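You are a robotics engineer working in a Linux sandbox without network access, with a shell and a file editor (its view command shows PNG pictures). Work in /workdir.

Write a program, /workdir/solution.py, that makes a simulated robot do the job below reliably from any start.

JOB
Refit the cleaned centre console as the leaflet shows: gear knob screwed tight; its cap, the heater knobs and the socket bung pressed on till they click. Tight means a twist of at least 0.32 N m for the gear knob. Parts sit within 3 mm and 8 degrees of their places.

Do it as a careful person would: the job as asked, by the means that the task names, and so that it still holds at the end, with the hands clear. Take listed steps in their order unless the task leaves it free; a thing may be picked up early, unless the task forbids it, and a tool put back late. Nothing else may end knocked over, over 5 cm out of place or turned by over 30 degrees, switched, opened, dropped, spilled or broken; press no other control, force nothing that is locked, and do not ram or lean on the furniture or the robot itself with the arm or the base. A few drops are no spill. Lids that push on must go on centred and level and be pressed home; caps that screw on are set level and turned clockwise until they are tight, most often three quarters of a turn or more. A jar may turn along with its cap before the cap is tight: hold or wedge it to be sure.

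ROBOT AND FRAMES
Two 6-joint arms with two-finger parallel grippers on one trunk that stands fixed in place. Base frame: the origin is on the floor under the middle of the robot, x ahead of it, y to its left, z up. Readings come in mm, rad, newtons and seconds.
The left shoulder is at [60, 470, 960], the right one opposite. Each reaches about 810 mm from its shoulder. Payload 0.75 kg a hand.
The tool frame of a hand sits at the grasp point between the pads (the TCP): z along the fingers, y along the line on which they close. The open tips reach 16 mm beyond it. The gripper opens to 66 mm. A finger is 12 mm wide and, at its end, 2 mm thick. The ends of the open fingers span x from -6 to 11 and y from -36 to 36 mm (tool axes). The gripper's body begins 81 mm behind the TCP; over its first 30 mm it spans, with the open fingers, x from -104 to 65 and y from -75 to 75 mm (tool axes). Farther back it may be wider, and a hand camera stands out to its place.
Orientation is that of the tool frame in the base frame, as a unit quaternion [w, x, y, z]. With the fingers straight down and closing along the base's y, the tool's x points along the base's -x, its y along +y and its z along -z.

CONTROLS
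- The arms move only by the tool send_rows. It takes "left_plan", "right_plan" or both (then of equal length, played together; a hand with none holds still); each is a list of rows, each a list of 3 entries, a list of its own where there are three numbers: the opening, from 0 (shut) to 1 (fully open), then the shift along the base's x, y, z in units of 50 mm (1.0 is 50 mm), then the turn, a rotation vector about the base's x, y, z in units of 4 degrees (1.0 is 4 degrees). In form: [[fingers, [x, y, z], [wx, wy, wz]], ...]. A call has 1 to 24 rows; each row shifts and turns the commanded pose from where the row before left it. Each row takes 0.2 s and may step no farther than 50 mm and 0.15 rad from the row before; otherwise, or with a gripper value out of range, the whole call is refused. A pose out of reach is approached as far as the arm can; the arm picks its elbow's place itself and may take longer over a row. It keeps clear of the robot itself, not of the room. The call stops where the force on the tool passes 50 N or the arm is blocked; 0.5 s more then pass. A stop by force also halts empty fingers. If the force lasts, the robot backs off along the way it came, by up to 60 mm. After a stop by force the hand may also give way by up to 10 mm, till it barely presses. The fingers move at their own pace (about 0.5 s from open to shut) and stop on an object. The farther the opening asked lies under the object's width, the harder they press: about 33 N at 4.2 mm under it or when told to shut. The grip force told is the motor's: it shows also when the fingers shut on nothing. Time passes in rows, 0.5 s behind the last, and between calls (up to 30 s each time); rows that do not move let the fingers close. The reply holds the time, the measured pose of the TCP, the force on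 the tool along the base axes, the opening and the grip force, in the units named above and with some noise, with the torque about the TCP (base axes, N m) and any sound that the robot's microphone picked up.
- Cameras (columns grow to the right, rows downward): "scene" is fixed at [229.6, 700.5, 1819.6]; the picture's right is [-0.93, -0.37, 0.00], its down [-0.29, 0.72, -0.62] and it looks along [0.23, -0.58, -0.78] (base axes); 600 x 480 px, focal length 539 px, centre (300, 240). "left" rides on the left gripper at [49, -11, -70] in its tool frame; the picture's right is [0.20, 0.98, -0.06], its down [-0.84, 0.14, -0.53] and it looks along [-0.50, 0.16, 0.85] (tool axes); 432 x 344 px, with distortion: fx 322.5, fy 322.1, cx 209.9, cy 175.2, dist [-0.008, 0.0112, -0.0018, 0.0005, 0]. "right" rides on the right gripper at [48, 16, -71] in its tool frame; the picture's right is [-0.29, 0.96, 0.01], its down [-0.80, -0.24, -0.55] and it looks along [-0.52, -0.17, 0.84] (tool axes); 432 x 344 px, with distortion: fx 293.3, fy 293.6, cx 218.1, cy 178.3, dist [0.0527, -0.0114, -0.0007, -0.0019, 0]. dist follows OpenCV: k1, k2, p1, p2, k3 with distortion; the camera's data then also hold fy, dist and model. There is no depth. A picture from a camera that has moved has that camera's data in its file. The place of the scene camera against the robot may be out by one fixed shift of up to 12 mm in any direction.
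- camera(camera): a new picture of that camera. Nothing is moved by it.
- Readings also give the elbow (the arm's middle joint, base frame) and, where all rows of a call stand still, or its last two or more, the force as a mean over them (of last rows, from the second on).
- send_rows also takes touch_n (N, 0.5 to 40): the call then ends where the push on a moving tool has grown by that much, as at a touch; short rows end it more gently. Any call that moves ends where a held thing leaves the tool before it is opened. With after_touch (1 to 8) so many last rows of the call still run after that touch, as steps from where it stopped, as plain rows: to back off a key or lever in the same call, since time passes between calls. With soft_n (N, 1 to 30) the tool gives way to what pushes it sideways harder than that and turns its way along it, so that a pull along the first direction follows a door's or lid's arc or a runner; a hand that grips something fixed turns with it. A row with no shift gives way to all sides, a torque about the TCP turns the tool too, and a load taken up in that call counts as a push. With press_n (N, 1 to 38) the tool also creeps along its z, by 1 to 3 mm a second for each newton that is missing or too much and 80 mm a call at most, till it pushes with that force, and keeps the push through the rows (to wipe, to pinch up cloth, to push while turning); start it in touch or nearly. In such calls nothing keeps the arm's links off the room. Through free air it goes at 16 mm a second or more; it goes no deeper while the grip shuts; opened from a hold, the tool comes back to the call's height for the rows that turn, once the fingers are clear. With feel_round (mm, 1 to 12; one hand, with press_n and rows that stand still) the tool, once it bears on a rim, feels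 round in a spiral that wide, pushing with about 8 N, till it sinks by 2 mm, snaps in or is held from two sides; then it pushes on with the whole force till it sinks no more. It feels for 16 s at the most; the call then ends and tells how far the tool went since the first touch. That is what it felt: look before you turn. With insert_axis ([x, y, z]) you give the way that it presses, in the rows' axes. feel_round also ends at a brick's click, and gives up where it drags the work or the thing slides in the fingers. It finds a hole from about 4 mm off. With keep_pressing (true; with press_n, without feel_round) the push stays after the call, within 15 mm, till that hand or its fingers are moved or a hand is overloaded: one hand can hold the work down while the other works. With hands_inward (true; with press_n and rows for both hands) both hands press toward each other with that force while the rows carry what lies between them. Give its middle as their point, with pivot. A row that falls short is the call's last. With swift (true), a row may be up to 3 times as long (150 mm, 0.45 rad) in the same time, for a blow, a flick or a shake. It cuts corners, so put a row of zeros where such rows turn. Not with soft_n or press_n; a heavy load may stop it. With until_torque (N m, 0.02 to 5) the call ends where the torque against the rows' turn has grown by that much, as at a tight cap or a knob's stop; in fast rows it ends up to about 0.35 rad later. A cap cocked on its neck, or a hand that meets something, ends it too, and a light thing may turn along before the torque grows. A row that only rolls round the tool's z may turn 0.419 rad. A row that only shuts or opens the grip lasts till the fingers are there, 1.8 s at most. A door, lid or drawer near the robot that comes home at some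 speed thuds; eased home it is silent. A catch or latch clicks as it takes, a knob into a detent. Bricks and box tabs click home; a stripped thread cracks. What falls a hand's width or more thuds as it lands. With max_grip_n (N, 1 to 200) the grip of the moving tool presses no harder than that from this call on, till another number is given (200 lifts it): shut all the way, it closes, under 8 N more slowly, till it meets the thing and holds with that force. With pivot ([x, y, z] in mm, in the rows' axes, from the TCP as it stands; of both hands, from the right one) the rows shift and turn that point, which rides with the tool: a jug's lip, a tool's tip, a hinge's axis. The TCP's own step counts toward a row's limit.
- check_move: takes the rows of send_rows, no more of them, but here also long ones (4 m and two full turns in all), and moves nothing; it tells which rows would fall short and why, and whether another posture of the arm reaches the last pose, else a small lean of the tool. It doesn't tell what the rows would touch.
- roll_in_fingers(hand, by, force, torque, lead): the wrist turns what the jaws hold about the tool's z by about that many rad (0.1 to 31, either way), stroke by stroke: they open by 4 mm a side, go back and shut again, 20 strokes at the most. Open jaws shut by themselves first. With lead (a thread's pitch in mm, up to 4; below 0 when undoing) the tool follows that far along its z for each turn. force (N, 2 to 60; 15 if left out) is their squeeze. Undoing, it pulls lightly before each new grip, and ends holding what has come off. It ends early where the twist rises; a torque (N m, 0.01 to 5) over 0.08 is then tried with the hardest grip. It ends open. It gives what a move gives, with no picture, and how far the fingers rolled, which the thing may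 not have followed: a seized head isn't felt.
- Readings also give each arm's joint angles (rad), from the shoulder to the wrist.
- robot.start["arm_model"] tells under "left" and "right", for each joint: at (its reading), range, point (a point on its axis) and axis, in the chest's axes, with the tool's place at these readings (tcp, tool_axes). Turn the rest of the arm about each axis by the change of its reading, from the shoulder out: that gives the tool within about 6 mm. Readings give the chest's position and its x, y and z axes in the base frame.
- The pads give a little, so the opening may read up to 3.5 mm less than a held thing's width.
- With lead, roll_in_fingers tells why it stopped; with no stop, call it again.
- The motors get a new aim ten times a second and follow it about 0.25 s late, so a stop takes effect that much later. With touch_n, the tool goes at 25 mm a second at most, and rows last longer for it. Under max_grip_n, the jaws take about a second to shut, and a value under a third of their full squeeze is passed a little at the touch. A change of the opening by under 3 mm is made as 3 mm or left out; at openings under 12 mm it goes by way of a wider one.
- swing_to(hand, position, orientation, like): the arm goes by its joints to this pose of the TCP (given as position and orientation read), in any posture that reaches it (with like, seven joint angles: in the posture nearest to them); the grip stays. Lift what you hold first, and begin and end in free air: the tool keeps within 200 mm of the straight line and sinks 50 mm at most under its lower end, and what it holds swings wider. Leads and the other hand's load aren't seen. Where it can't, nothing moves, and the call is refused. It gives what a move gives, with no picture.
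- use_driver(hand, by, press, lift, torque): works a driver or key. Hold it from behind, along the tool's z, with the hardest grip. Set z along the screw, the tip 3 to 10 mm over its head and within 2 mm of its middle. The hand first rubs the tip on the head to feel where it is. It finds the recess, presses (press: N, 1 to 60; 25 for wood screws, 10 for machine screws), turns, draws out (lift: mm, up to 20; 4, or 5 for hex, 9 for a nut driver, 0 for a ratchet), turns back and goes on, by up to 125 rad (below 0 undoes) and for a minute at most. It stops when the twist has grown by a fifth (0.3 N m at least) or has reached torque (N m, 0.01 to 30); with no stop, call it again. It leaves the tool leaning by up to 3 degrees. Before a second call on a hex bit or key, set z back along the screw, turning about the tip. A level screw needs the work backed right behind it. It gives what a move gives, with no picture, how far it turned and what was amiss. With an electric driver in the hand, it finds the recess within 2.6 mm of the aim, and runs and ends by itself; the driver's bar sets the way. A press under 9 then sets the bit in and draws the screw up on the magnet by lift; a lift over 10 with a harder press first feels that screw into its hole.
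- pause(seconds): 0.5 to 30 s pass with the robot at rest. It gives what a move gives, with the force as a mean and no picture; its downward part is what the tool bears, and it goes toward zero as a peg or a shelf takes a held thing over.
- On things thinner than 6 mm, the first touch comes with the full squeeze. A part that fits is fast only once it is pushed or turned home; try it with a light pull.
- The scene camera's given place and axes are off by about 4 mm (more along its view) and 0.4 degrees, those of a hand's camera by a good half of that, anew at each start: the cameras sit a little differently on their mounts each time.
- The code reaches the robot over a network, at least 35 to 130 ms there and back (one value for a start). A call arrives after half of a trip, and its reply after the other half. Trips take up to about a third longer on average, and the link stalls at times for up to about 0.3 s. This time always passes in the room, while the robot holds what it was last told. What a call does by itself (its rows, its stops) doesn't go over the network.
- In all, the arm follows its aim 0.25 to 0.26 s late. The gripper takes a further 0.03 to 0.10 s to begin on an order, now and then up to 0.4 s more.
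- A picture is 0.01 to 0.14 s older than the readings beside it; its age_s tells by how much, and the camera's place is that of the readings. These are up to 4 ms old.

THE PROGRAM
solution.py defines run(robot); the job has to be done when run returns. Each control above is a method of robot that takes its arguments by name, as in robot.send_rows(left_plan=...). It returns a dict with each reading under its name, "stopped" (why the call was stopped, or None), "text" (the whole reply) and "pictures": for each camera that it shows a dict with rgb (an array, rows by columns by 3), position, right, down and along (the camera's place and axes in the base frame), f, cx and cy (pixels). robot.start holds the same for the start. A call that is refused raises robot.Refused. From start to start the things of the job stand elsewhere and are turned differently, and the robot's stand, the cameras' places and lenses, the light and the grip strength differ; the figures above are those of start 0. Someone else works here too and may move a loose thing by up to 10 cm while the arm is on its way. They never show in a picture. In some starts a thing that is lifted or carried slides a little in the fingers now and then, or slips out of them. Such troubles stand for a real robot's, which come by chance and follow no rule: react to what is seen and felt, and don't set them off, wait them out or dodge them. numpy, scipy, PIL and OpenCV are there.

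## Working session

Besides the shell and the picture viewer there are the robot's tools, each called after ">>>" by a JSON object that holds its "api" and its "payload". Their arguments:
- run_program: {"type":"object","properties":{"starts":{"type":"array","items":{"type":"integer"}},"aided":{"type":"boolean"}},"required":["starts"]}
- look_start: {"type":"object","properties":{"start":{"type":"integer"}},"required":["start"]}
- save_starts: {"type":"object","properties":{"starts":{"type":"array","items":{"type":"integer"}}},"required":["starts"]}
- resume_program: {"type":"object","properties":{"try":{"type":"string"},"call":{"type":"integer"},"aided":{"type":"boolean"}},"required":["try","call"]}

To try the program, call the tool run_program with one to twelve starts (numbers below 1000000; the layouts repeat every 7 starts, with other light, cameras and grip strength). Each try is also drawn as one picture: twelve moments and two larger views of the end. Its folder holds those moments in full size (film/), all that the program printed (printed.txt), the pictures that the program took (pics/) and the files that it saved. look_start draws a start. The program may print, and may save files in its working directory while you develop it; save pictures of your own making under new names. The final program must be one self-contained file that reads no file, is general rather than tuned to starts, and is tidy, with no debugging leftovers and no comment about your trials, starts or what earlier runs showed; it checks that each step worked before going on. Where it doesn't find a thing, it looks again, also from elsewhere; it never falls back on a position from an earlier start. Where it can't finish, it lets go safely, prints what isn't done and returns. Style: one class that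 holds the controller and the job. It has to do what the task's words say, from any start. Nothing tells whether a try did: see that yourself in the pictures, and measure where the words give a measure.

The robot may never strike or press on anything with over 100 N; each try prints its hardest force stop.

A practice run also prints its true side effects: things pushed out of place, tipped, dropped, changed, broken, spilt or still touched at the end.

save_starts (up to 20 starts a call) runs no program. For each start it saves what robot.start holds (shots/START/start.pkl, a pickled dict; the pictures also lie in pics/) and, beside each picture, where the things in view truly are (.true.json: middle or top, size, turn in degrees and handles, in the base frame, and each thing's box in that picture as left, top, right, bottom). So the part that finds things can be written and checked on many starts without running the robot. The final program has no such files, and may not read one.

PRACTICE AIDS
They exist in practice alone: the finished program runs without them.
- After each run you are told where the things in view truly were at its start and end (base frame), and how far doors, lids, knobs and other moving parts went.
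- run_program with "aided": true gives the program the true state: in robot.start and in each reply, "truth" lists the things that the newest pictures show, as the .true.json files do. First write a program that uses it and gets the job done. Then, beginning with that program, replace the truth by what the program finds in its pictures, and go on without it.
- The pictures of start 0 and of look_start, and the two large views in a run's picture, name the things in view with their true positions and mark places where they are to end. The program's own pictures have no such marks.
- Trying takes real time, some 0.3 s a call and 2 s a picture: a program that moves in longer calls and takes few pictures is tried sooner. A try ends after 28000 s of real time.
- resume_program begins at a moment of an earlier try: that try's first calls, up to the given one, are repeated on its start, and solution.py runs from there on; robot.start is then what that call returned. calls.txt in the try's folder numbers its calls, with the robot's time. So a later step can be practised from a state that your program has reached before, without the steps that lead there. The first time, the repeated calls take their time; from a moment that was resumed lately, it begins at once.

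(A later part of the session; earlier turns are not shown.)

```bash
cd /workdir && cat src/o_work.py
```

```text
    # ------------------------------------------------------------ handling parts

    def standoff(self, hand, pose):
        """A pose behind a grip, with room for the open fingers, from which the camera sees the part well."""
        back, balls, blocks = pose @ shift(12, 0, -48), gripper_balls(FULL_GAP), self.obstacles()
        back = back @ turn_y(max(0.25 - self.angles_for(hand, back)[4], 0) / 2)
        poses = [self.raised(hand, back, back[2, 3] + lift) for lift in (0, 10, 20, 40, 70)]
        return next((pose for pose in poses if self.room(pose, balls, blocks) > 12), poses[-1])

    def take(self, hand, part, grip):
        """Goes in from the standoff and grips a part; tells whether it got there, neither short nor too deep."""
        self.arms[hand].gap, goal = grip.loose, part.pose @ grip.pose
        there = self.glide(hand, goal @ shift(z=-20 - part.kind.bite)) and self.creep(hand, goal, goal[:3, 2])
        if there and self.miss(hand, goal, UP)[0] > 1.8:
            self.creep(hand, goal, UP)
        if there and -3 < self.miss(hand, goal, UP)[0] < 1.8:
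            self.close_on(hand, part, grip)
            return True
        self.arms[hand].balks.append(goal)
        self.let_go(hand)
        return False

    def threaded(self, part):
        """Whether a part sits on the lever's thread, so that lifting it would lift the console."""
        off = inverse(self.on_console(LEVER_X, 0, LEVER_TOP)) @ part.pose
        return part.kind.fit == "screw" and norm(off[:2, 3]) < 5 and off[2, 3] < 1 and lean_of(off) < 10 * DEG

    def lift(self, hand, height):
        """Lifts the held part; tells whether it came free."""
        start = self.tool(hand)
        return self.glide(hand, self.raised(hand, start, start[2, 3] + height)) and self.push(hand) > -13

    def pick(self, part, move):
        """Takes a part and, unless it is on its thread, lifts it; tells whether it is in the hand."""
        hand, planned = move.hand, part.pose
        self.arms[hand].gap = FULL_GAP
        if not self.travel(hand, self.standoff(hand, part.pose @ move.grip.pose)):
            return False
        part.lost = not self.measure(self.look(hand), part, spread(8, 8, 3, 0.5, 0.5, 6) + toppled(planned) * ASKEW, 40)
        if part.lost or apart(planned, part.pose, 60) > 12 or not self.take(hand, part, move.grip):
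            return False
        start = self.tool(hand)
        if self.gap(hand) > move.grip.held + 2.5 and not part.kind.hollow:
            part.lost = part.upset = True
        elif self.threaded(part) or self.lift(hand, 20) and self.check_hold(hand):
            return True
        self.glide(hand, start)
        self.let_go(hand)
        return False

    def close_on(self, hand, part, grip):
        """Shuts the fingers, which centre the part and set it square between them."""
        arm = self.arms[hand]
        self.set_gap(hand, grip.firm)
        contact = inverse(grip.pose) @ grip.contact
        off = as_step(inverse(self.tool(hand) @ contact) @ part.pose @ grip.contact)
        off *= [1, 0, 1, 0, 1, len(part.kind.widths) == 1]
        arm.part, arm.grip, arm.origin = part, grip, part.pose
        arm.hold = contact @ as_pose(off) @ inverse(grip.contact)

    def let_go(self, hand):
        """Stops pushing, frees the part and draws the fingers back, first off its side if the hand sprang that way."""
        arm = self.arms[hand]
        self.ease(hand)
        pose = self.tool(hand)
        if arm.part:
            arm.part.pose = pose @ arm.hold
            self.set_gap(hand, arm.grip.loose if arm.part.kind.hollow else max(arm.grip.loose, self.gap(hand) + 10))
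            arm.part = None
        if abs((inverse(pose) @ self.tool(hand))[1, 3]) > 2.5:
            self.glide(hand, pose @ shift(z=-2))
        self.glide(hand, pose @ shift(z=-40))
        arm.gap = FULL_GAP
        self.glide(hand, self.standoff(hand, pose), pace=5)

    def sink(self, hand, goal, point, entry):
        """Lowers the tool, slowly at the entry and the end, till it is there or held up; gives the height left."""
        left, aside = self.miss(hand, goal, -UP, point)
        stalled = 0
        while left > -1 and stalled < 6 and self.push(hand) < 11:
            length = 8 if 10 < left < entry - 6 else 3.5
            if not self.nudge(hand, -UP, length, -0.5 * aside * (norm(aside) > (0.5 if left > entry - 2 else 1.5))):
                break
            before, (left, aside) = left, self.miss(hand, goal, -UP, point)
            stalled = stalled + length if before - left < 0.25 * length else 0
        return left

    def insert(self, hand, goal, entry):
        """Brings the held part down into its seat, stirring it where it catches; gives the height that is left.

        A part that has entered is stirred only a little, a rubber one not at all, for it would drag the console along.
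        """
        kind = self.arms[hand].part.kind
        foot, enough = carry(self.arms[hand].hold, kind.mouth * UP / 2), entry - 2 if kind.hollow else 2.2
        self.creep(hand, shift(z=entry + 2.5) @ goal, -UP, foot)
        left, radius = self.sink(hand, goal, foot, entry), 1.5
        while entry and left > enough and radius < (5 if left > entry - 2.5 else 3):
            self.stir(hand, radius)
            before, left, radius = left, self.miss(hand, goal, -UP, foot)[0], radius + 1
            if before - left > 1.5:
                left = self.sink(hand, goal, foot, left + 4)
                radius = 1.5 if before - left > 5 else radius
        return left

    def press_home(self, hand, kind, proud, hardest):
        """Presses down harder and harder, at last with stirring, till a part that stands proud is home or stays put."""
        rest, start = self.arms[hand].command, self.tool(hand)[2, 3]
        depth = proud + (6 if kind.fit == "click" else -1.2)
        force = sunk = 0
        while sunk < depth and not self.clicked:
            at_limit = max(force - 12, self.push(hand)) > hardest
            done = self.stir(hand, 2.5) if at_limit else self.lean_on(hand, shift(z=-sunk) @ rest, force)
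            before, sunk = sunk, max(sunk, start - self.tool(hand)[2, 3])
            if not done or at_limit and sunk - before < 0.7:
                return
            force += 4 * (sunk - before < 2 and not at_limit)

    def press_again(self, hand, part, grip, proud):
        """Presses on the middle of a part with the shut fingers; a hollow one is gripped for it instead."""
        if part.kind.hollow:
            if not self.take(hand, part, grip):
                return
        else:
            top, corner = carry(part.pose, part.kind.height * self.scale * UP), np.array([8 if grip.lean else 3, 0, 16])
            goal = leaning_tool(top, bearing(hand, top), grip.lean) @ shift(*-corner)
            self.set_gap(hand, 0)
            self.travel(hand, self.raised(hand, goal, goal[2, 3] + 15))
            self.creep(hand, shift(z=3) @ goal, -UP, corner)
            self.sink(hand, shift(z=-proud - 3) @ goal, corner, 0)
        self.press_home(hand, part.kind, proud, HARD_PRESS)
        self.let_go(hand)

    def confirm(self, view, kind, pose):
        """The best fit of a part on the console that stays close to a pose."""
        outline, doubt = part_outline(kind, self.scale, True), doubt_of(kind, spread(1, 1, 1.2, 1, 1, 2))
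        pose = inverse(view.pose) @ pose
        return max(fit_edges(view, outline, pose, doubt, (3, 2, 2)), fit_edges(view, outline, pose, doubt),
                   best_fit(view, outline, [pose], doubt, 8, reaches=(3, 2)), key=lambda fit: fit.support)

    def height_over_seat(self, view, part):
        """Finds where a part that was let go has come to rest; gives its height over its seat, if it sits square."""
        self.watch_console(view)
        kind, seat = part.kind, self.on_console(*part.seat)
        seat = seat @ turn_z(yaw_of(inverse(seat) @ part.pose) * kind.round)
        tilts = itertools.product((0, -0.2, 0.2), repeat=2)
        poses = [inverse(view.pose) @ part.pose @ as_pose([0, 0, 0, x, y, 0]) for x, y in tilts]
        doubt = doubt_of(kind, spread(3, 3, 5, 8, 8, 6))
        other = best_fit(view, part_outline(kind, self.scale, True), poses, doubt, 40, 4)
        home = self.confirm(view, kind, seat)
        lead = other.support - home.support
        if 0.03 < lead < 0.2 and np.abs(self.skin(part, other.pose) - self.skin(part, home.pose)).max() > 2:
            second = self.glance(view.hand, carry(seat, kind.sunk * UP), 170, 20)
            self.sight_console(second)
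            lead += self.confirm(second, kind, view.pose @ other.pose).support
            lead -= self.confirm(second, kind, seat).support
        fit = other if lead > 0.08 else home
        off = as_step(inverse(seat) @ view.pose @ fit.pose)
        square = norm(off[:2]) < 3.5 and off[2] > -2 and norm(off[3:]) < 7 * DEG
        if square:
            part.lost = part.upset = fit.support < (0.68 if kind.sunk else 0.5)
        else:
            part.lost = part.upset = fit.support < SURE or part.seat[0] != LEVER_X
        part.pose = part.pose if part.lost else view.pose @ fit.pose
        return off[2] if square and not part.lost else np.inf

    def inspect(self, hand, part):
        """A part's height over its seat, as seen from where the hand is or else from another side."""
        proud = self.height_over_seat(self.look(hand), part)
        return self.height_over_seat(self.glance(hand, part.pose[:3, 3], 190, -20), part) if part.lost else proud

    def see_home(self, hand, part, grip):
        """Checks a part that was let go on its seat, and presses a push fit that stands proud; tells if it is home."""
        kind = part.kind
        presses = 2 if kind.hollow or kind.fit == "click" else 0
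        while True:
            proud = self.inspect(hand, part)
            if self.clicked and proud < 5 or kind.fit != "click" and proud < 2:
                return True
            if proud > kind.entry + 3 * (not kind.hollow) or not presses:
                return False
            self.press_again(hand, part, grip, proud)
            presses -= 1

    def put_back(self, hand):
        """Returns the held part to where it was taken, or leaves it where it is caught."""
        arm, start = self.arms[hand], self.tool(hand)
        if self.lift(hand, 20 + 2 * arm.part.kind.mouth):
            level = arm.origin @ inverse(arm.hold)
            goal = level if self.feasible(hand, level) else arm.origin @ arm.grip.pose
            self.hop(hand, self.raised(hand, goal, goal[2, 3] + 20))
            self.insert(hand, goal, 0)
            self.unload(hand)
        else:
            self.glide(hand, start)
        self.let_go(hand)

    def after_slip(self, part, move):
        """Gives up a part that has slipped; tells whether it fell on its seat and is home all the same."""
        self.let_go(move.hand)
        part.lost = part.upset = True
        if not move.entry or norm((part.pose - move.end)[:2, 3]) > 20:
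            return False
        part.pose = move.end
        return self.see_home(move.hand, part, move.grip)

    def put(self, part, move):
        """Takes the held part to the end of its move and leaves it there; tells whether it is fitted."""
        hand, arm, kind = move.hand, self.arms[move.hand], part.kind
        relative = inverse(self.on_console()) @ move.end

        def above(height):
            return shift(z=height) @ self.on_console() @ relative @ inverse(arm.hold)

        if self.threaded(part) and self.start_thread(hand, part):
            return self.screw(hand, part)
        self.sounds, entry, height = "", move.entry, move.height
        self.travel(hand, self.raised(hand, above(height + 25), 0))
        for measure_console in (self.watch_console, self.sight_console, self.sight_console):
            view = self.holds(hand) and self.glide(hand, above(height + 12)) and self.check_hold(hand)
            if view and height == move.height > 0 and not self.threaded(part):
                measure_console(view)
            if not self.holds(hand) or self.threaded(part):
                return self.after_slip(part, move)
            if not view or not self.feasible(hand, above(entry + 4)):
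                self.put_back(hand)
                return False
            self.glide(hand, above(entry + 10))
            left = self.insert(hand, above(0), entry)
            if entry and kind.fit == "screw":
                if self.start_thread(hand, part):
                    return self.screw(hand, part)
                left = entry
            if left < (entry - 2 if kind.hollow or kind.fit == "click" else 2.7) or not entry:
                break
            entry = height = min(entry, max(left + 2, kind.sunk * self.scale))
        if not move.entry:
            self.unload(hand)
            self.let_go(hand)
            part.pose = move.end
            return False
        if left > move.entry - 2:
            self.put_back(hand)
            return False
        if kind.fit == "click" or left > 1.5:
            self.press_home(hand, kind, left, FIRM_PRESS)
        self.let_go(hand)
        return self.see_home(hand, part, move.grip)

    # ------------------------------------------------------------ screwing

    def orbit(self, hand, pose, axis, direction):
        """Poses of the tool round an upright axis, 5 degrees apart, for as far as the arm goes with ease."""
        balls, blocks, poses = gripper_balls(FULL_GAP), self.fixtures, [pose]
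        step = shift(*axis) @ turn_z(direction * 5 * DEG) @ shift(*-axis)
        limit = min(self.strain(hand, poses, balls, blocks), 3) + 0.6
        while len(poses) < 25 and self.strain(hand, [step @ poses[-1]], balls, blocks) < limit:
            poses.append(step @ poses[-1])
        return poses

    def stroke(self, hand, knob, torques):
        """Turns the held knob clockwise as far as the arm goes, noting the torques; tells whether it is at its stop.

        Once it resists, the steps are small and the hand bears down, which keeps the console from turning along.
        """
        arm, done = self.arms[hand], False
        waist = arm.grip.contact[:3, 3]
        axis = carry(self.tool(hand) @ arm.hold, waist)
        level = upright(self.tool(hand) @ arm.hold @ shift(*waist)) @ shift(*-waist)
        path = [self.angles_for(hand, pose) for pose in self.orbit(hand, level @ inverse(arm.hold), axis, -1)[1:]]
        while path and not done:
            count, press = (1, 20) if torques[-1] > SNUG else (3, 7)
            if not self.follow(hand, path[:count], learn=0, press=press):
                break
            torques.append(self.readings[hand + "_ft_torque"][2])
            path, done = path[count:], torques[-1] > AMPLE or min(torques[-6:]) > SNUG
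        knob.pose = shift(*carry(self.tool(hand) @ arm.hold, waist) - waist)
        return done

    def start_thread(self, hand, knob):
        """Gives the knob its first turn on the lever; tells whether it then withstands a light pull."""
        self.stroke(hand, knob, [0.0])
        start = self.tool(hand)
        for pull in range(-2, 11, 2):
            self.follow(hand, [self.angles_for(hand, shift(z=1) @ start)], learn=0, press=-pull)
            if self.push(hand) < -9:
                break
            if self.tool(hand)[2, 3] > start[2, 3] + 3:
                return False
        return self.holds(hand)

    def regrip(self, hand, knob, middle):
        """Opens, swings back round the knob from a middle grip and takes it again; tells whether it is held."""
        self.glide(hand, self.tool(hand), learn=0)
        self.set_gap(hand, FULL_GAP)
        self.arms[hand].part = None
        axis, pose = knob.pose[:3, 3], knob.pose @ middle.pose
        path = self.orbit(hand, pose, axis, -1)[12::-1] + self.orbit(hand, pose, axis, 1)[1:13]
        first = np.argmin([norm(as_step(inverse(self.tool(hand)) @ pose)[3:]) for pose in path])
        self.follow(hand, [self.angles_for(hand, pose) for pose in path[first:][-24:]], learn=0.4)
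        self.measure(self.look(hand), knob, spread(2.5, 2.5, 2, 0.4, 0.4, 0), 14)
        knob.pose = shift(*knob.pose[:3, 3])
        grip = self.grip(knob.kind, middle.heading + yaw_of(path[-1] @ inverse(pose)), middle.lean)
        self.creep(hand, knob.pose @ grip.pose, -UP, (3, 0, 3), within=1.2)
        self.close_on(hand, knob, grip)
        return self.holds(hand)

    def screw(self, hand, knob):
        """Turns the held gear knob, stroke by stroke; tells whether it ended tight and down on the collar."""
        axis = self.on_console(LEVER_X, 0, THREAD_START)[:3, 3]
        grips = [self.grip(knob.kind, bearing(hand, axis), lean * DEG) for lean in range(0, 45, 4)]
        middle = max(grips, key=lambda grip: min(len(self.orbit(hand, shift(*axis) @ grip.pose, axis, 1)), 10))
        torques = [0.0]
        for _ in range(90):
            if self.stroke(hand, knob, torques) or not self.regrip(hand, knob, middle):
                break
        drift = (knob.pose[:3, 3] - axis)[:2]
        self.estimate[30:32] += drift
        self.slide += 1 + norm(drift) / 2
        self.let_go(hand)
        proud = self.inspect(hand, knob)
        if proud < 3 and max(torques[-6:]) > TIGHT or proud > 9:
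            return proud < 3
        raise RuntimeError("the gear knob would not screw down tight")

    # ------------------------------------------------------------ the job

    def neighbours(self, part, pose, distance):
        """The other loose parts within a distance of a pose, nearest first."""
        others = sorted(self.parts, key=lambda other: norm((other.pose - pose)[:2, 3]))
        return [other for other in others if other is not part and not other.fitted and not other.lost
                and norm((other.pose - pose)[:2, 3]) < distance]

    def set_aside(self, part, crowded):
        """Sets a loose part down well away from a crowded place; tells whether a hand could try."""
        for spot in self.resting_spots(part):
            move = self.plan(part, part.pose, shift(*spot) @ turn_z(yaw_of(part.pose)))
            if move.hand and norm(spot - crowded[:3, 3]) > 120:
                if self.pick(part, move):
                    self.put(part, move)
                if part.lost:
                    self.search(part)
                return True
        return False

    def hemmed_in(self, part):
        """The loose parts that would be much harder to take once this one stands on its seat."""
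        seat, costs = self.on_console(*part.seat), []
        others = self.neighbours(part, seat, 160)
        for pose in (seat, part.pose):
            part.pose = pose
            costs.append([self.plan(other, other.pose, other.pose).cost for other in others])
        return [other for other, then, now in zip(others, *costs) if then > now + 2.5]

    def fit_part(self, part):
        """Brings a part to its seat, with a few more tries where something goes wrong."""
        for other in self.hemmed_in(part):
            self.set_aside(other, other.pose)
        for _ in range(12):
            if part.lost:
                self.search(part)
            move = self.route(part)
            if move.hand and self.pick(part, move) and self.put(part, move):
                part.fitted = True
                return
            crowd = self.neighbours(part, part.pose, 120)
            if not move.hand and not any(self.set_aside(other, part.pose) for other in crowd):
                raise RuntimeError(f"no hand can take the {part.name} where it lies")
        raise RuntimeError(f"the {part.name} would not go home")

    def refit(self):
        """Does the leaflet's steps in their order, as far as they can be done."""
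        try:
            self.survey()
            for part in self.parts:
                self.fit_part(part)
        except (RuntimeError, ValueError, self.robot.Refused) as reason:
            left = [part.name for part in self.parts if not part.fitted] or ["all parts"]
            print(f"Stopped because {reason}. Not fitted: {', '.join(left)}.")
        for hand, arm in self.arms.items():
            if arm.part:
                self.put_back(hand)
            self.park(hand)


def run(robot):
    ConsoleFitter(robot).refit()
```

```bash
cd /workdir && cat src/m_plan.py; sed -n 1,110p src/d_things.py
```

```text
    # ------------------------------------------------------------ choosing grips

    def grip(self, kind, heading, lean, short=0, level=None):
        """A way to hold a part: where the fingers bear on it and the tool's pose, in its frame, and their gaps."""
        width = kind.widths[round(heading / (90 * DEG) + 1) % len(kind.widths)] * self.scale
        held, loose, firm = (width - 16, width - 30, width + 4) if kind.hollow else (width - 1, width + 13, 0)
        rise = kind.bite if kind.hollow else 5 * np.sin(lean) + kind.bite * np.cos(lean)
        contact = turn_z(heading) @ shift(-short, 0, level or kind.tips * self.scale + rise)
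        return Record(contact=contact, pose=contact @ leaning_tool((0, 0, 0), 0, lean) @ shift(-3, 0, kind.bite - 16),
                      held=held, loose=loose, firm=firm, heading=heading, lean=lean)

    def strain(self, hand, poses, balls, blocks, slack=0.0):
        """How awkward some poses of the tool are; infinite if one is out of reach or in something's way."""
        angles = []
        for pose in poses:
            angles.append(self.angles_for(hand, pose))
            if np.any(angles[-1] < LOWEST_ANGLES - slack) or np.any(angles[-1] > HIGHEST_ANGLES):
                return np.inf
        room = min(self.room(pose, balls, blocks) for pose in poses)
        if room < 0:
            return np.inf
        _, shoulder, elbow, twist, pitch, roll = min(angles, key=lambda a: a[2])
        return (6 * np.exp(-room / 3) + 30 * np.exp((shoulder - HIGHEST_ANGLES[1]) / 0.015)
                + 2 * np.exp((LOWEST_ANGLES[2] - elbow) / 0.12) + 3 * np.exp(-pitch / 0.25)
                + 0.2 * twist ** 2 + 0.1 * roll ** 2)

    def balked(self, hand, pose):
        """A toll on a grip that is much like those which a hand has failed to reach."""
        return 2 * sum(apart(balk, pose, 40) < 25 for balk in self.arms[hand].balks)

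    def feasible(self, hand, pose):
        """Whether a hand that holds a part can go to a pose."""
        balls, blocks = gripper_balls(self.gap(hand)), self.obstacles() + [self.bench()]
        return self.strain(hand, [shift(z=3) @ pose], balls, blocks, slack=0.14) < np.inf

    def plan(self, part, start, end, entry=0.0, limit=np.inf):
        """The easiest way, within a limit, for one hand to bring a part from pose to pose; a round part may turn."""
        kind, blocks = part.kind, self.obstacles(part) + [self.bench()]
        headings = np.array(kind.flats or range(0, 360, 15)) * DEG
        spanned = [self.grip(kind, heading, 0).loose < FULL_GAP for heading in headings]
        barred = np.where((kind.round | np.eye(len(headings), dtype=bool)) & spanned, 0, np.inf)
        best, height = Record(cost=limit, hand=None), entry and entry + kind.mouth * self.scale
        pressed = entry > 0 and kind.fit == "click"
        for (lean, short), hand in itertools.product(STRETCHES, self.arms):
            toll = 4 * lean ** 2 + 0.2 * short ** 2 + 3 * short * (entry > 0) + 12 * lean ** 4 * pressed
            distance = max(norm((pose[:3, 3] - SHOULDERS[hand])[:2]) for pose in (start, end))
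            if toll > best.cost or distance > UPPER_ARM + FOREARM + 220 * np.sin(lean) + 20:
                continue
            radial = 0 if kind.flats else bearing(hand, start[:3, 3]) - yaw_of(start)
            grips = [self.grip(kind, radial + heading, lean, short) for heading in headings]
            taking, leaving = np.zeros((2, len(grips)))
            for n, grip in enumerate(grips):
                balls, first, last = gripper_balls(grip.loose), start @ grip.pose, end @ grip.pose
                way_in = [shift(z=4) @ first, first @ shift(z=-15), first @ shift(z=-30)]
                way_out = [shift(z=4) @ last, shift(z=height + 12) @ last, last @ shift(z=-30)]
                taking[n] = self.strain(hand, way_in, balls, blocks) + self.balked(hand, first)
                leaving[n] = self.strain(hand, way_out, balls, blocks)
                leaving[n] += pressed and 60 * max(self.angles_for(hand, last)[1] + 0.11 - SHOULDER_END, 0)
            costs = toll + taking[:, None] + leaving + barred
            take, leave = np.unravel_index(costs.argmin(), costs.shape)
            if costs.min() < best.cost:
                best = Record(cost=costs.min(), hand=hand, grip=grips[take], entry=entry, height=height,
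                              end=end @ turn_z(grips[leave].heading - grips[take].heading))
        return best

    def resting_spots(self, part, hands=SHOULDERS):
        """Free spots of the bench, well apart, that are nearest to these hands."""
        spots = grid((490, 0, self.table), (210, 300), 10)
        spots = spots[block_distances(self.obstacles(part), spots + UP) > norm(part.kind.half) * self.scale + 20]
        spots = spots[depth_inside(self.ground, spots) > norm(part.kind.half) * self.scale + 10]
        chosen = []
        for spot in sorted(spots, key=lambda spot: max(norm(spot - SHOULDERS[hand]) for hand in hands)):
            if all(norm(spot - other) > 35 for other in chosen):
                chosen.append(spot)
        return chosen[:6]

    def landings(self, part, hand):
        """Poses in which a hand may leave a toppled part, with their tolls: upright, or near by, top outward."""
        near, spins = self.resting_spots(part, [hand])[::5], np.arange(0, 360, 30 if part.kind.round else 90) * DEG
        for spot, turn in itertools.product(near + self.resting_spots(part)[:1], range(0, 360, 30)):
            yield shift(*spot) @ turn_z(turn * DEG), 0
        for spot, turn, spin in itertools.product(near, (-110, -60, 60, 110), spins):
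            lying = self.lying(part.kind, 90 * DEG, spin)
            yield shift(*spot) @ turn_z(bearing(hand, spot) + turn * DEG) @ lying, 12 + abs(turn) / 10

    def righting(self, part):
        """A move that stands a toppled part on its foot, or else lays it so that the next one can."""
        kind, blocks = part.kind, self.obstacles(part) + [self.bench()]
        level = max(min(kind.tips + kind.bite, kind.height - 7) * self.scale, 7)
        best = Record(cost=np.inf, hand=None)
        for hand in () if kind.hollow else self.arms:
            landings = list(self.landings(part, hand))
            for heading, lean in itertools.product(kind.flats or range(0, 360, 15), range(-180, 180, 6)):
                grip = self.grip(kind, heading * DEG, lean * DEG, level=level)
                balls, way = gripper_balls(grip.loose), np.array([grip.pose, grip.pose @ shift(z=-30)])
                first = part.pose @ way
                taking = self.strain(hand, first, balls, blocks) + self.balked(hand, first[0])
                taking += 10 * first[0, 2, 1] ** 2
                for end, toll in landings if grip.loose < FULL_GAP else ():
                    cost = taking + toll + (taking + toll < best.cost and self.strain(hand, end @ way, balls, blocks))
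                    if cost < best.cost:
                        best = Record(cost=cost, hand=hand, grip=grip, entry=0, height=0, end=end)
        return best

    def route(self, part):
        """A part's next move: to its seat, or to a spot where it can be taken anew, mostly by the other hand."""
        if toppled(part.pose):
            return self.righting(part)
        seat = self.on_console(*part.seat[:2], THREAD_START if part.kind.fit == "screw" else part.seat[2])
        entry = part.kind.entry * self.scale
        best = self.plan(part, part.pose, seat, entry)
        limit = best.cost - 2.5
        turns = [0] if part.kind.round else range(-60, 61, 20)
        for spot, turn in itertools.product(self.resting_spots(part) if limit > 1 else [], turns):
            rest = shift(*spot) @ turn_z(yaw_of(seat) + turn * DEG)
            second = self.plan(part, rest, seat, entry, limit)
            first = self.plan(part, part.pose, rest, 0, limit - second.cost) if second.hand else second
            if first.hand:
                best, limit = first, first.cost + second.cost
        return best
# ---------------------------------------------------------------- the console and its parts
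# Sizes are nominal; one common scale is measured at run time. A part's frame is at the middle of its
# foot. The console's is at the middle of its top face, with x from the heater end to the cup end.

DARK, BROWN, MID, LIGHT = 0.1, 0.3, 0.5, 0.8
CONSOLE_HALF = np.array([200.0, 80.0])
CONSOLE_HEIGHT = 45.0
LEVER_X, LEVER_TOP = -35.0, 72.8
THREAD_START, THREAD_END = 68.6, 58.0
HEATER_X, SPINDLE_Y, SPINDLE_TOP = -168.0, 50.0, 11.0
SWITCH_HOLES = [(x, y) for x in (-112.0, 42.0) for y in (42.0, 0.0, -42.0)]
CUP_HOLES = [(105.0, 38.0), (105.0, -38.0)]
COIN_X = 170.0
CHAMFER = 1.25
SNUG, TIGHT, AMPLE = 0.36, 0.55, 0.75  # torques as read, which include about 0.2 N m of the wrist's friction
FIRM_PRESS, HARD_PRESS = 38, 44
POSSIBLE, LIKELY, SURE = 0.48, 0.6, 0.75  # shares of an outline that lie on edges
ON_FOOT, ON_HEAD = 0, 180 * DEG
ASKEW, ODD = spread(0, 0, 4, 11, 11, 0), 0.07  # a toppled part's pose is more in doubt, and must fit that much better
COLOUR_NAMES = ("white", "red", "orange", "yellow", "green", "blue")


def make_kind(name, solids, widths, tips, flats=(), sunk=0.0, entry=None, mouth=0.0, fit="loose", bite=4.0,
              hollow=False, side=88):
    """A kind of part.

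    widths: where it is held, across x and y; tips: height of the fingertips; flats: the headings (degrees) at which
    the fingers meet flat faces; sunk: how much of it its seat hides; entry: how far above its seat it first meets the
    console; mouth: how far it is over the lever by then; fit: loose, click or screw; bite: how far behind the tips
    the fingers bear on it; hollow: it would squash in a grip, so the fingers spread inside it; side: its tilt (degrees)
    when it lies on its side.
    """
    half = np.max([solid.core + solid.corners[:, 0].max() for solid in solids], axis=0)
    crown = solids[-1]
    top = crown.corners[:, 1].argmax()
    return Record(name=name, solids=solids, widths=widths, tips=tips, flats=flats, sunk=sunk, entry=entry or sunk,
                  mouth=mouth, fit=fit, bite=bite, hollow=hollow, side=side * DEG, half=half, round=half[0] == half[1],
                  height=crown.corners[top, 1], shade=crown.shade[top],
                  face=swept(crown, crown.corners[[top]] - [2, 0])[0],
                  lookalikes=[np.eye(4)] + [turn_z(90 * DEG)] * bool(1 < half.max() / half.min() < 1.5),
                  skin=np.vstack([swept(solid, solid.corners)[:, ::2].reshape(-1, 3) for solid in solids]))


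SWITCH = make_kind("switch", [
    make_solid(10.9, 12.9, (0, CHAMFER, DARK), (0.1, CHAMFER, DARK), (0.1, 14.3, DARK), (0, 14.5, DARK)),
    make_solid(9, 11, (0, 14.5, MID), (1.6, 14.5, MID), (2, 15.2, MID), (2, 24.1, MID), (1.73, 25.1, MID),
               (1, 25.83, MID), (0.05, 26.1, MID), (0, 26.1, MID))],
    widths=(22, 26), tips=16, flats=range(0, 360, 90), sunk=14)
BUNG = make_kind("socket bung", [
    make_solid(0, 0, (0, 0, MID), (9.1, 0, MID), (10, 0.9, MID), (10, 15.1, DARK), (12.3, 15.1, DARK),
               (12.3, 27.7, DARK), (10, 30, DARK), (7.6, 30, MID), (4.9, 30, DARK), (0, 30, DARK))],
    widths=(24,), tips=18, sunk=15.4, fit="click")
HEATER_KNOB = make_kind("heater knob", [
    make_solid(0, 0, (0, 0, DARK), (15.6, 0, DARK), (16.8, 1.2, DARK), (17.1, 14.6, LIGHT), (17.1, 18.2, DARK),
               (14.7, 20, DARK), (0, 20, DARK))],
    widths=(34,), tips=5, entry=SPINDLE_TOP, fit="click")
COIN_HOLDER = make_kind("coin holder", [
    make_solid(11.9, 44.7, (0, 0, BROWN), (2.6, 0, BROWN), (5, 5.2, BROWN), (5, 27.4, BROWN), (4.3, 27.6, BROWN),
               (2.4, 27.6, BROWN), (2.4, 4.2, BROWN), (2, 3.4, BROWN), (1.2, 3, BROWN), (0, 3, BROWN))],
    widths=(34, 100), tips=18, flats=range(0, 360, 90), sunk=16)
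CUP_LINER = make_kind("cup liner", [
    make_solid(0, 0, (0, 0, DARK), (27.4, 0, DARK), (29, 1.6, DARK), (29, 44.2, LIGHT), (29, 47.3, DARK),
               (27.8, 47.4, DARK), (26.1, 47.4, DARK), (26.1, 7.4, DARK), (25.6, 6.4, DARK), (24.6, 5.9, DARK),
               (0, 5.9, DARK))],
    widths=(52,), tips=37, sunk=36, bite=10, hollow=True)
GAITER = make_kind("gaiter", [
    make_solid(39, 35, (0, 0, MID), (2.7, 0, MID), (2.7, 8.4, LIGHT), (0, 8.4, LIGHT), count=30),
    make_solid(0, 0, (0, 8.4, DARK), (34.8, 8.4, DARK), (29.2, 18.5, DARK), (20.5, 32, DARK), (12.8, 40.5, DARK),
               (12.8, 54, DARK), (5.6, 54, DARK), (5.6, 10, DARK), (0, 10, DARK))],
    widths=(25.6,), tips=42, flats=range(15, 360, 30), sunk=6, entry=LEVER_TOP + 6 - 34, mouth=34)
COLLAR = make_kind("collar", [
    make_solid(0, 0, (5.3, 0, MID), (13.9, 0, MID), (15, 1.1, MID), (15, 9.5, LIGHT), (5.3, 9.5, DARK),
               (5.3, 0, DARK))],
    widths=(30,), tips=1.5, entry=LEVER_TOP - 48)
GEAR_KNOB = make_kind("gear knob", [
    make_solid(0, 0, (0, 0, DARK), (12.4, 0, DARK), (12.8, 0.4, DARK), (12.8, 8.6, DARK), (19.6, 18.3, DARK),
               (21.9, 25.5, DARK), (22, 35.7, DARK), (20.7, 39.3, DARK), (16.1, 46, DARK), (11.3, 46, DARK),
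               (11.3, 39.3, DARK), (0, 39.3, DARK))],
    widths=(44,), tips=16, entry=LEVER_TOP - THREAD_START, fit="screw", bite=13, side=72)
KNOB_CAP = make_kind("knob cap", [
    make_solid(0, 0, (0, 0, DARK), (8, 0, DARK), (10, 2, DARK), (10, 5.5, MID), (15, 5.5, MID), (15.5, 6, MID),
               (15.5, 13.4, LIGHT), (14.1, 15, LIGHT), (8, 15.1, LIGHT), (0, 15.1, LIGHT))],
    widths=(31,), tips=7.3, sunk=6, fit="click")
KINDS = (SWITCH, BUNG, HEATER_KNOB, COIN_HOLDER, CUP_LINER, GAITER, COLLAR, GEAR_KNOB, KNOB_CAP)

# The leaflet's steps in their order, each with its parts and their seats on the console.
STEPS = ([(SWITCH, x, y, -SWITCH.sunk) for x, y in SWITCH_HOLES[:3]],
         [(SWITCH, x, y, -SWITCH.sunk) for x, y in SWITCH_HOLES[3:]],
         [(BUNG, HEATER_X, 0, -BUNG.sunk)] + [(HEATER_KNOB, HEATER_X, y, 0) for y in (SPINDLE_Y, -SPINDLE_Y)],
         [(CUP_LINER, x, y, -CUP_LINER.sunk) for x, y in CUP_HOLES] + [(COIN_HOLDER, COIN_X, 0, -COIN_HOLDER.sunk)],
         [(GAITER, LEVER_X, 0, -GAITER.sunk)],
         [(COLLAR, LEVER_X, 0, GAITER.height - GAITER.sunk)],
         [(GEAR_KNOB, LEVER_X, 0, THREAD_END)],
         [(KNOB_CAP, LEVER_X, 0, THREAD_END + GEAR_KNOB.height - KNOB_CAP.sunk)])

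HOLE_EDGES = np.vstack([circle(HEATER_X, 0, 0, 10.3, 24, bright=-1),
                        oblong(COIN_X, 0, 0, 17.75, 50.65, 1.5, 4, bright=-1),
                        oblong(LEVER_X, 0, 0, 43.1, 39.1, 1.5, 4, bright=-1, weight=0.5)]
                       + [oblong(x, y, 0, 11.55, 13.55, 1.5, 3, bright=-1) for x, y in SWITCH_HOLES]
                       + [circle(x, y, 0, 29.35, 48, bright=-1) for x, y in CUP_HOLES])
RIM_EDGES = oblong(0, 0, 0, *CONSOLE_HALF, 14, 5, weight=0.5)
DOT_EDGES = np.vstack([circle(HEATER_X + 21 * np.cos(angle), y + 21 * np.sin(angle), 0.2, 1.2, 4, weight=0.7)
                       for y in (-SPINDLE_Y, SPINDLE_Y) for angle in np.linspace(-25, 205, 8) * DEG])


def console_outline(eye):
    """The edges of the empty console that show from the eye."""
    holes, rim = HOLE_EDGES.copy(), RIM_EDGES.copy()
    near_side = slant(holes, eye)[:, None] > 1
    holes[:, :3] += CHAMFER * np.where(near_side, outward(holes), -UP)
```

```bash
cd /workdir && python - <<'E'
import cv2, numpy as np
ns=['080_right','082_right','686_right','723_right','784_right','823_right','903_right','905_right','907_right','957_right','959_right','961_right']
ims=[]
for n in ns:
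    im=cv2.imread(f'runs/053_start2004/pics/{n}.png'); im=(255*(im/255)**.7).astype('u1')[::-1,::-1].copy(); cv2.putText(im,n,(5,20),0,.6,(0,255,255),2); ims.append(im)
cv2.imwrite('tmp/v2004.png',np.vstack([np.hstack(ims[i:i+4]) for i in range(0,12,4)]))
fs=['00_0s','04_216s','07_661s','08_864s','09_1013s','10_1185s','11_1320s']
ims=[cv2.resize(cv2.imread(f'runs/053_start2004/film/{n}.png')[100:240,240:400],None,fx=2.5,fy=2.5,interpolation=cv2.INTER_CUBIC) for n in fs]; ims.append(ims[-1]*0)
cv2.imwrite('tmp/v2004b.png',np.vstack([np.hstack(ims[i:i+4]) for i in range(0,8,4)]))
E
```

```text
(no output)
```

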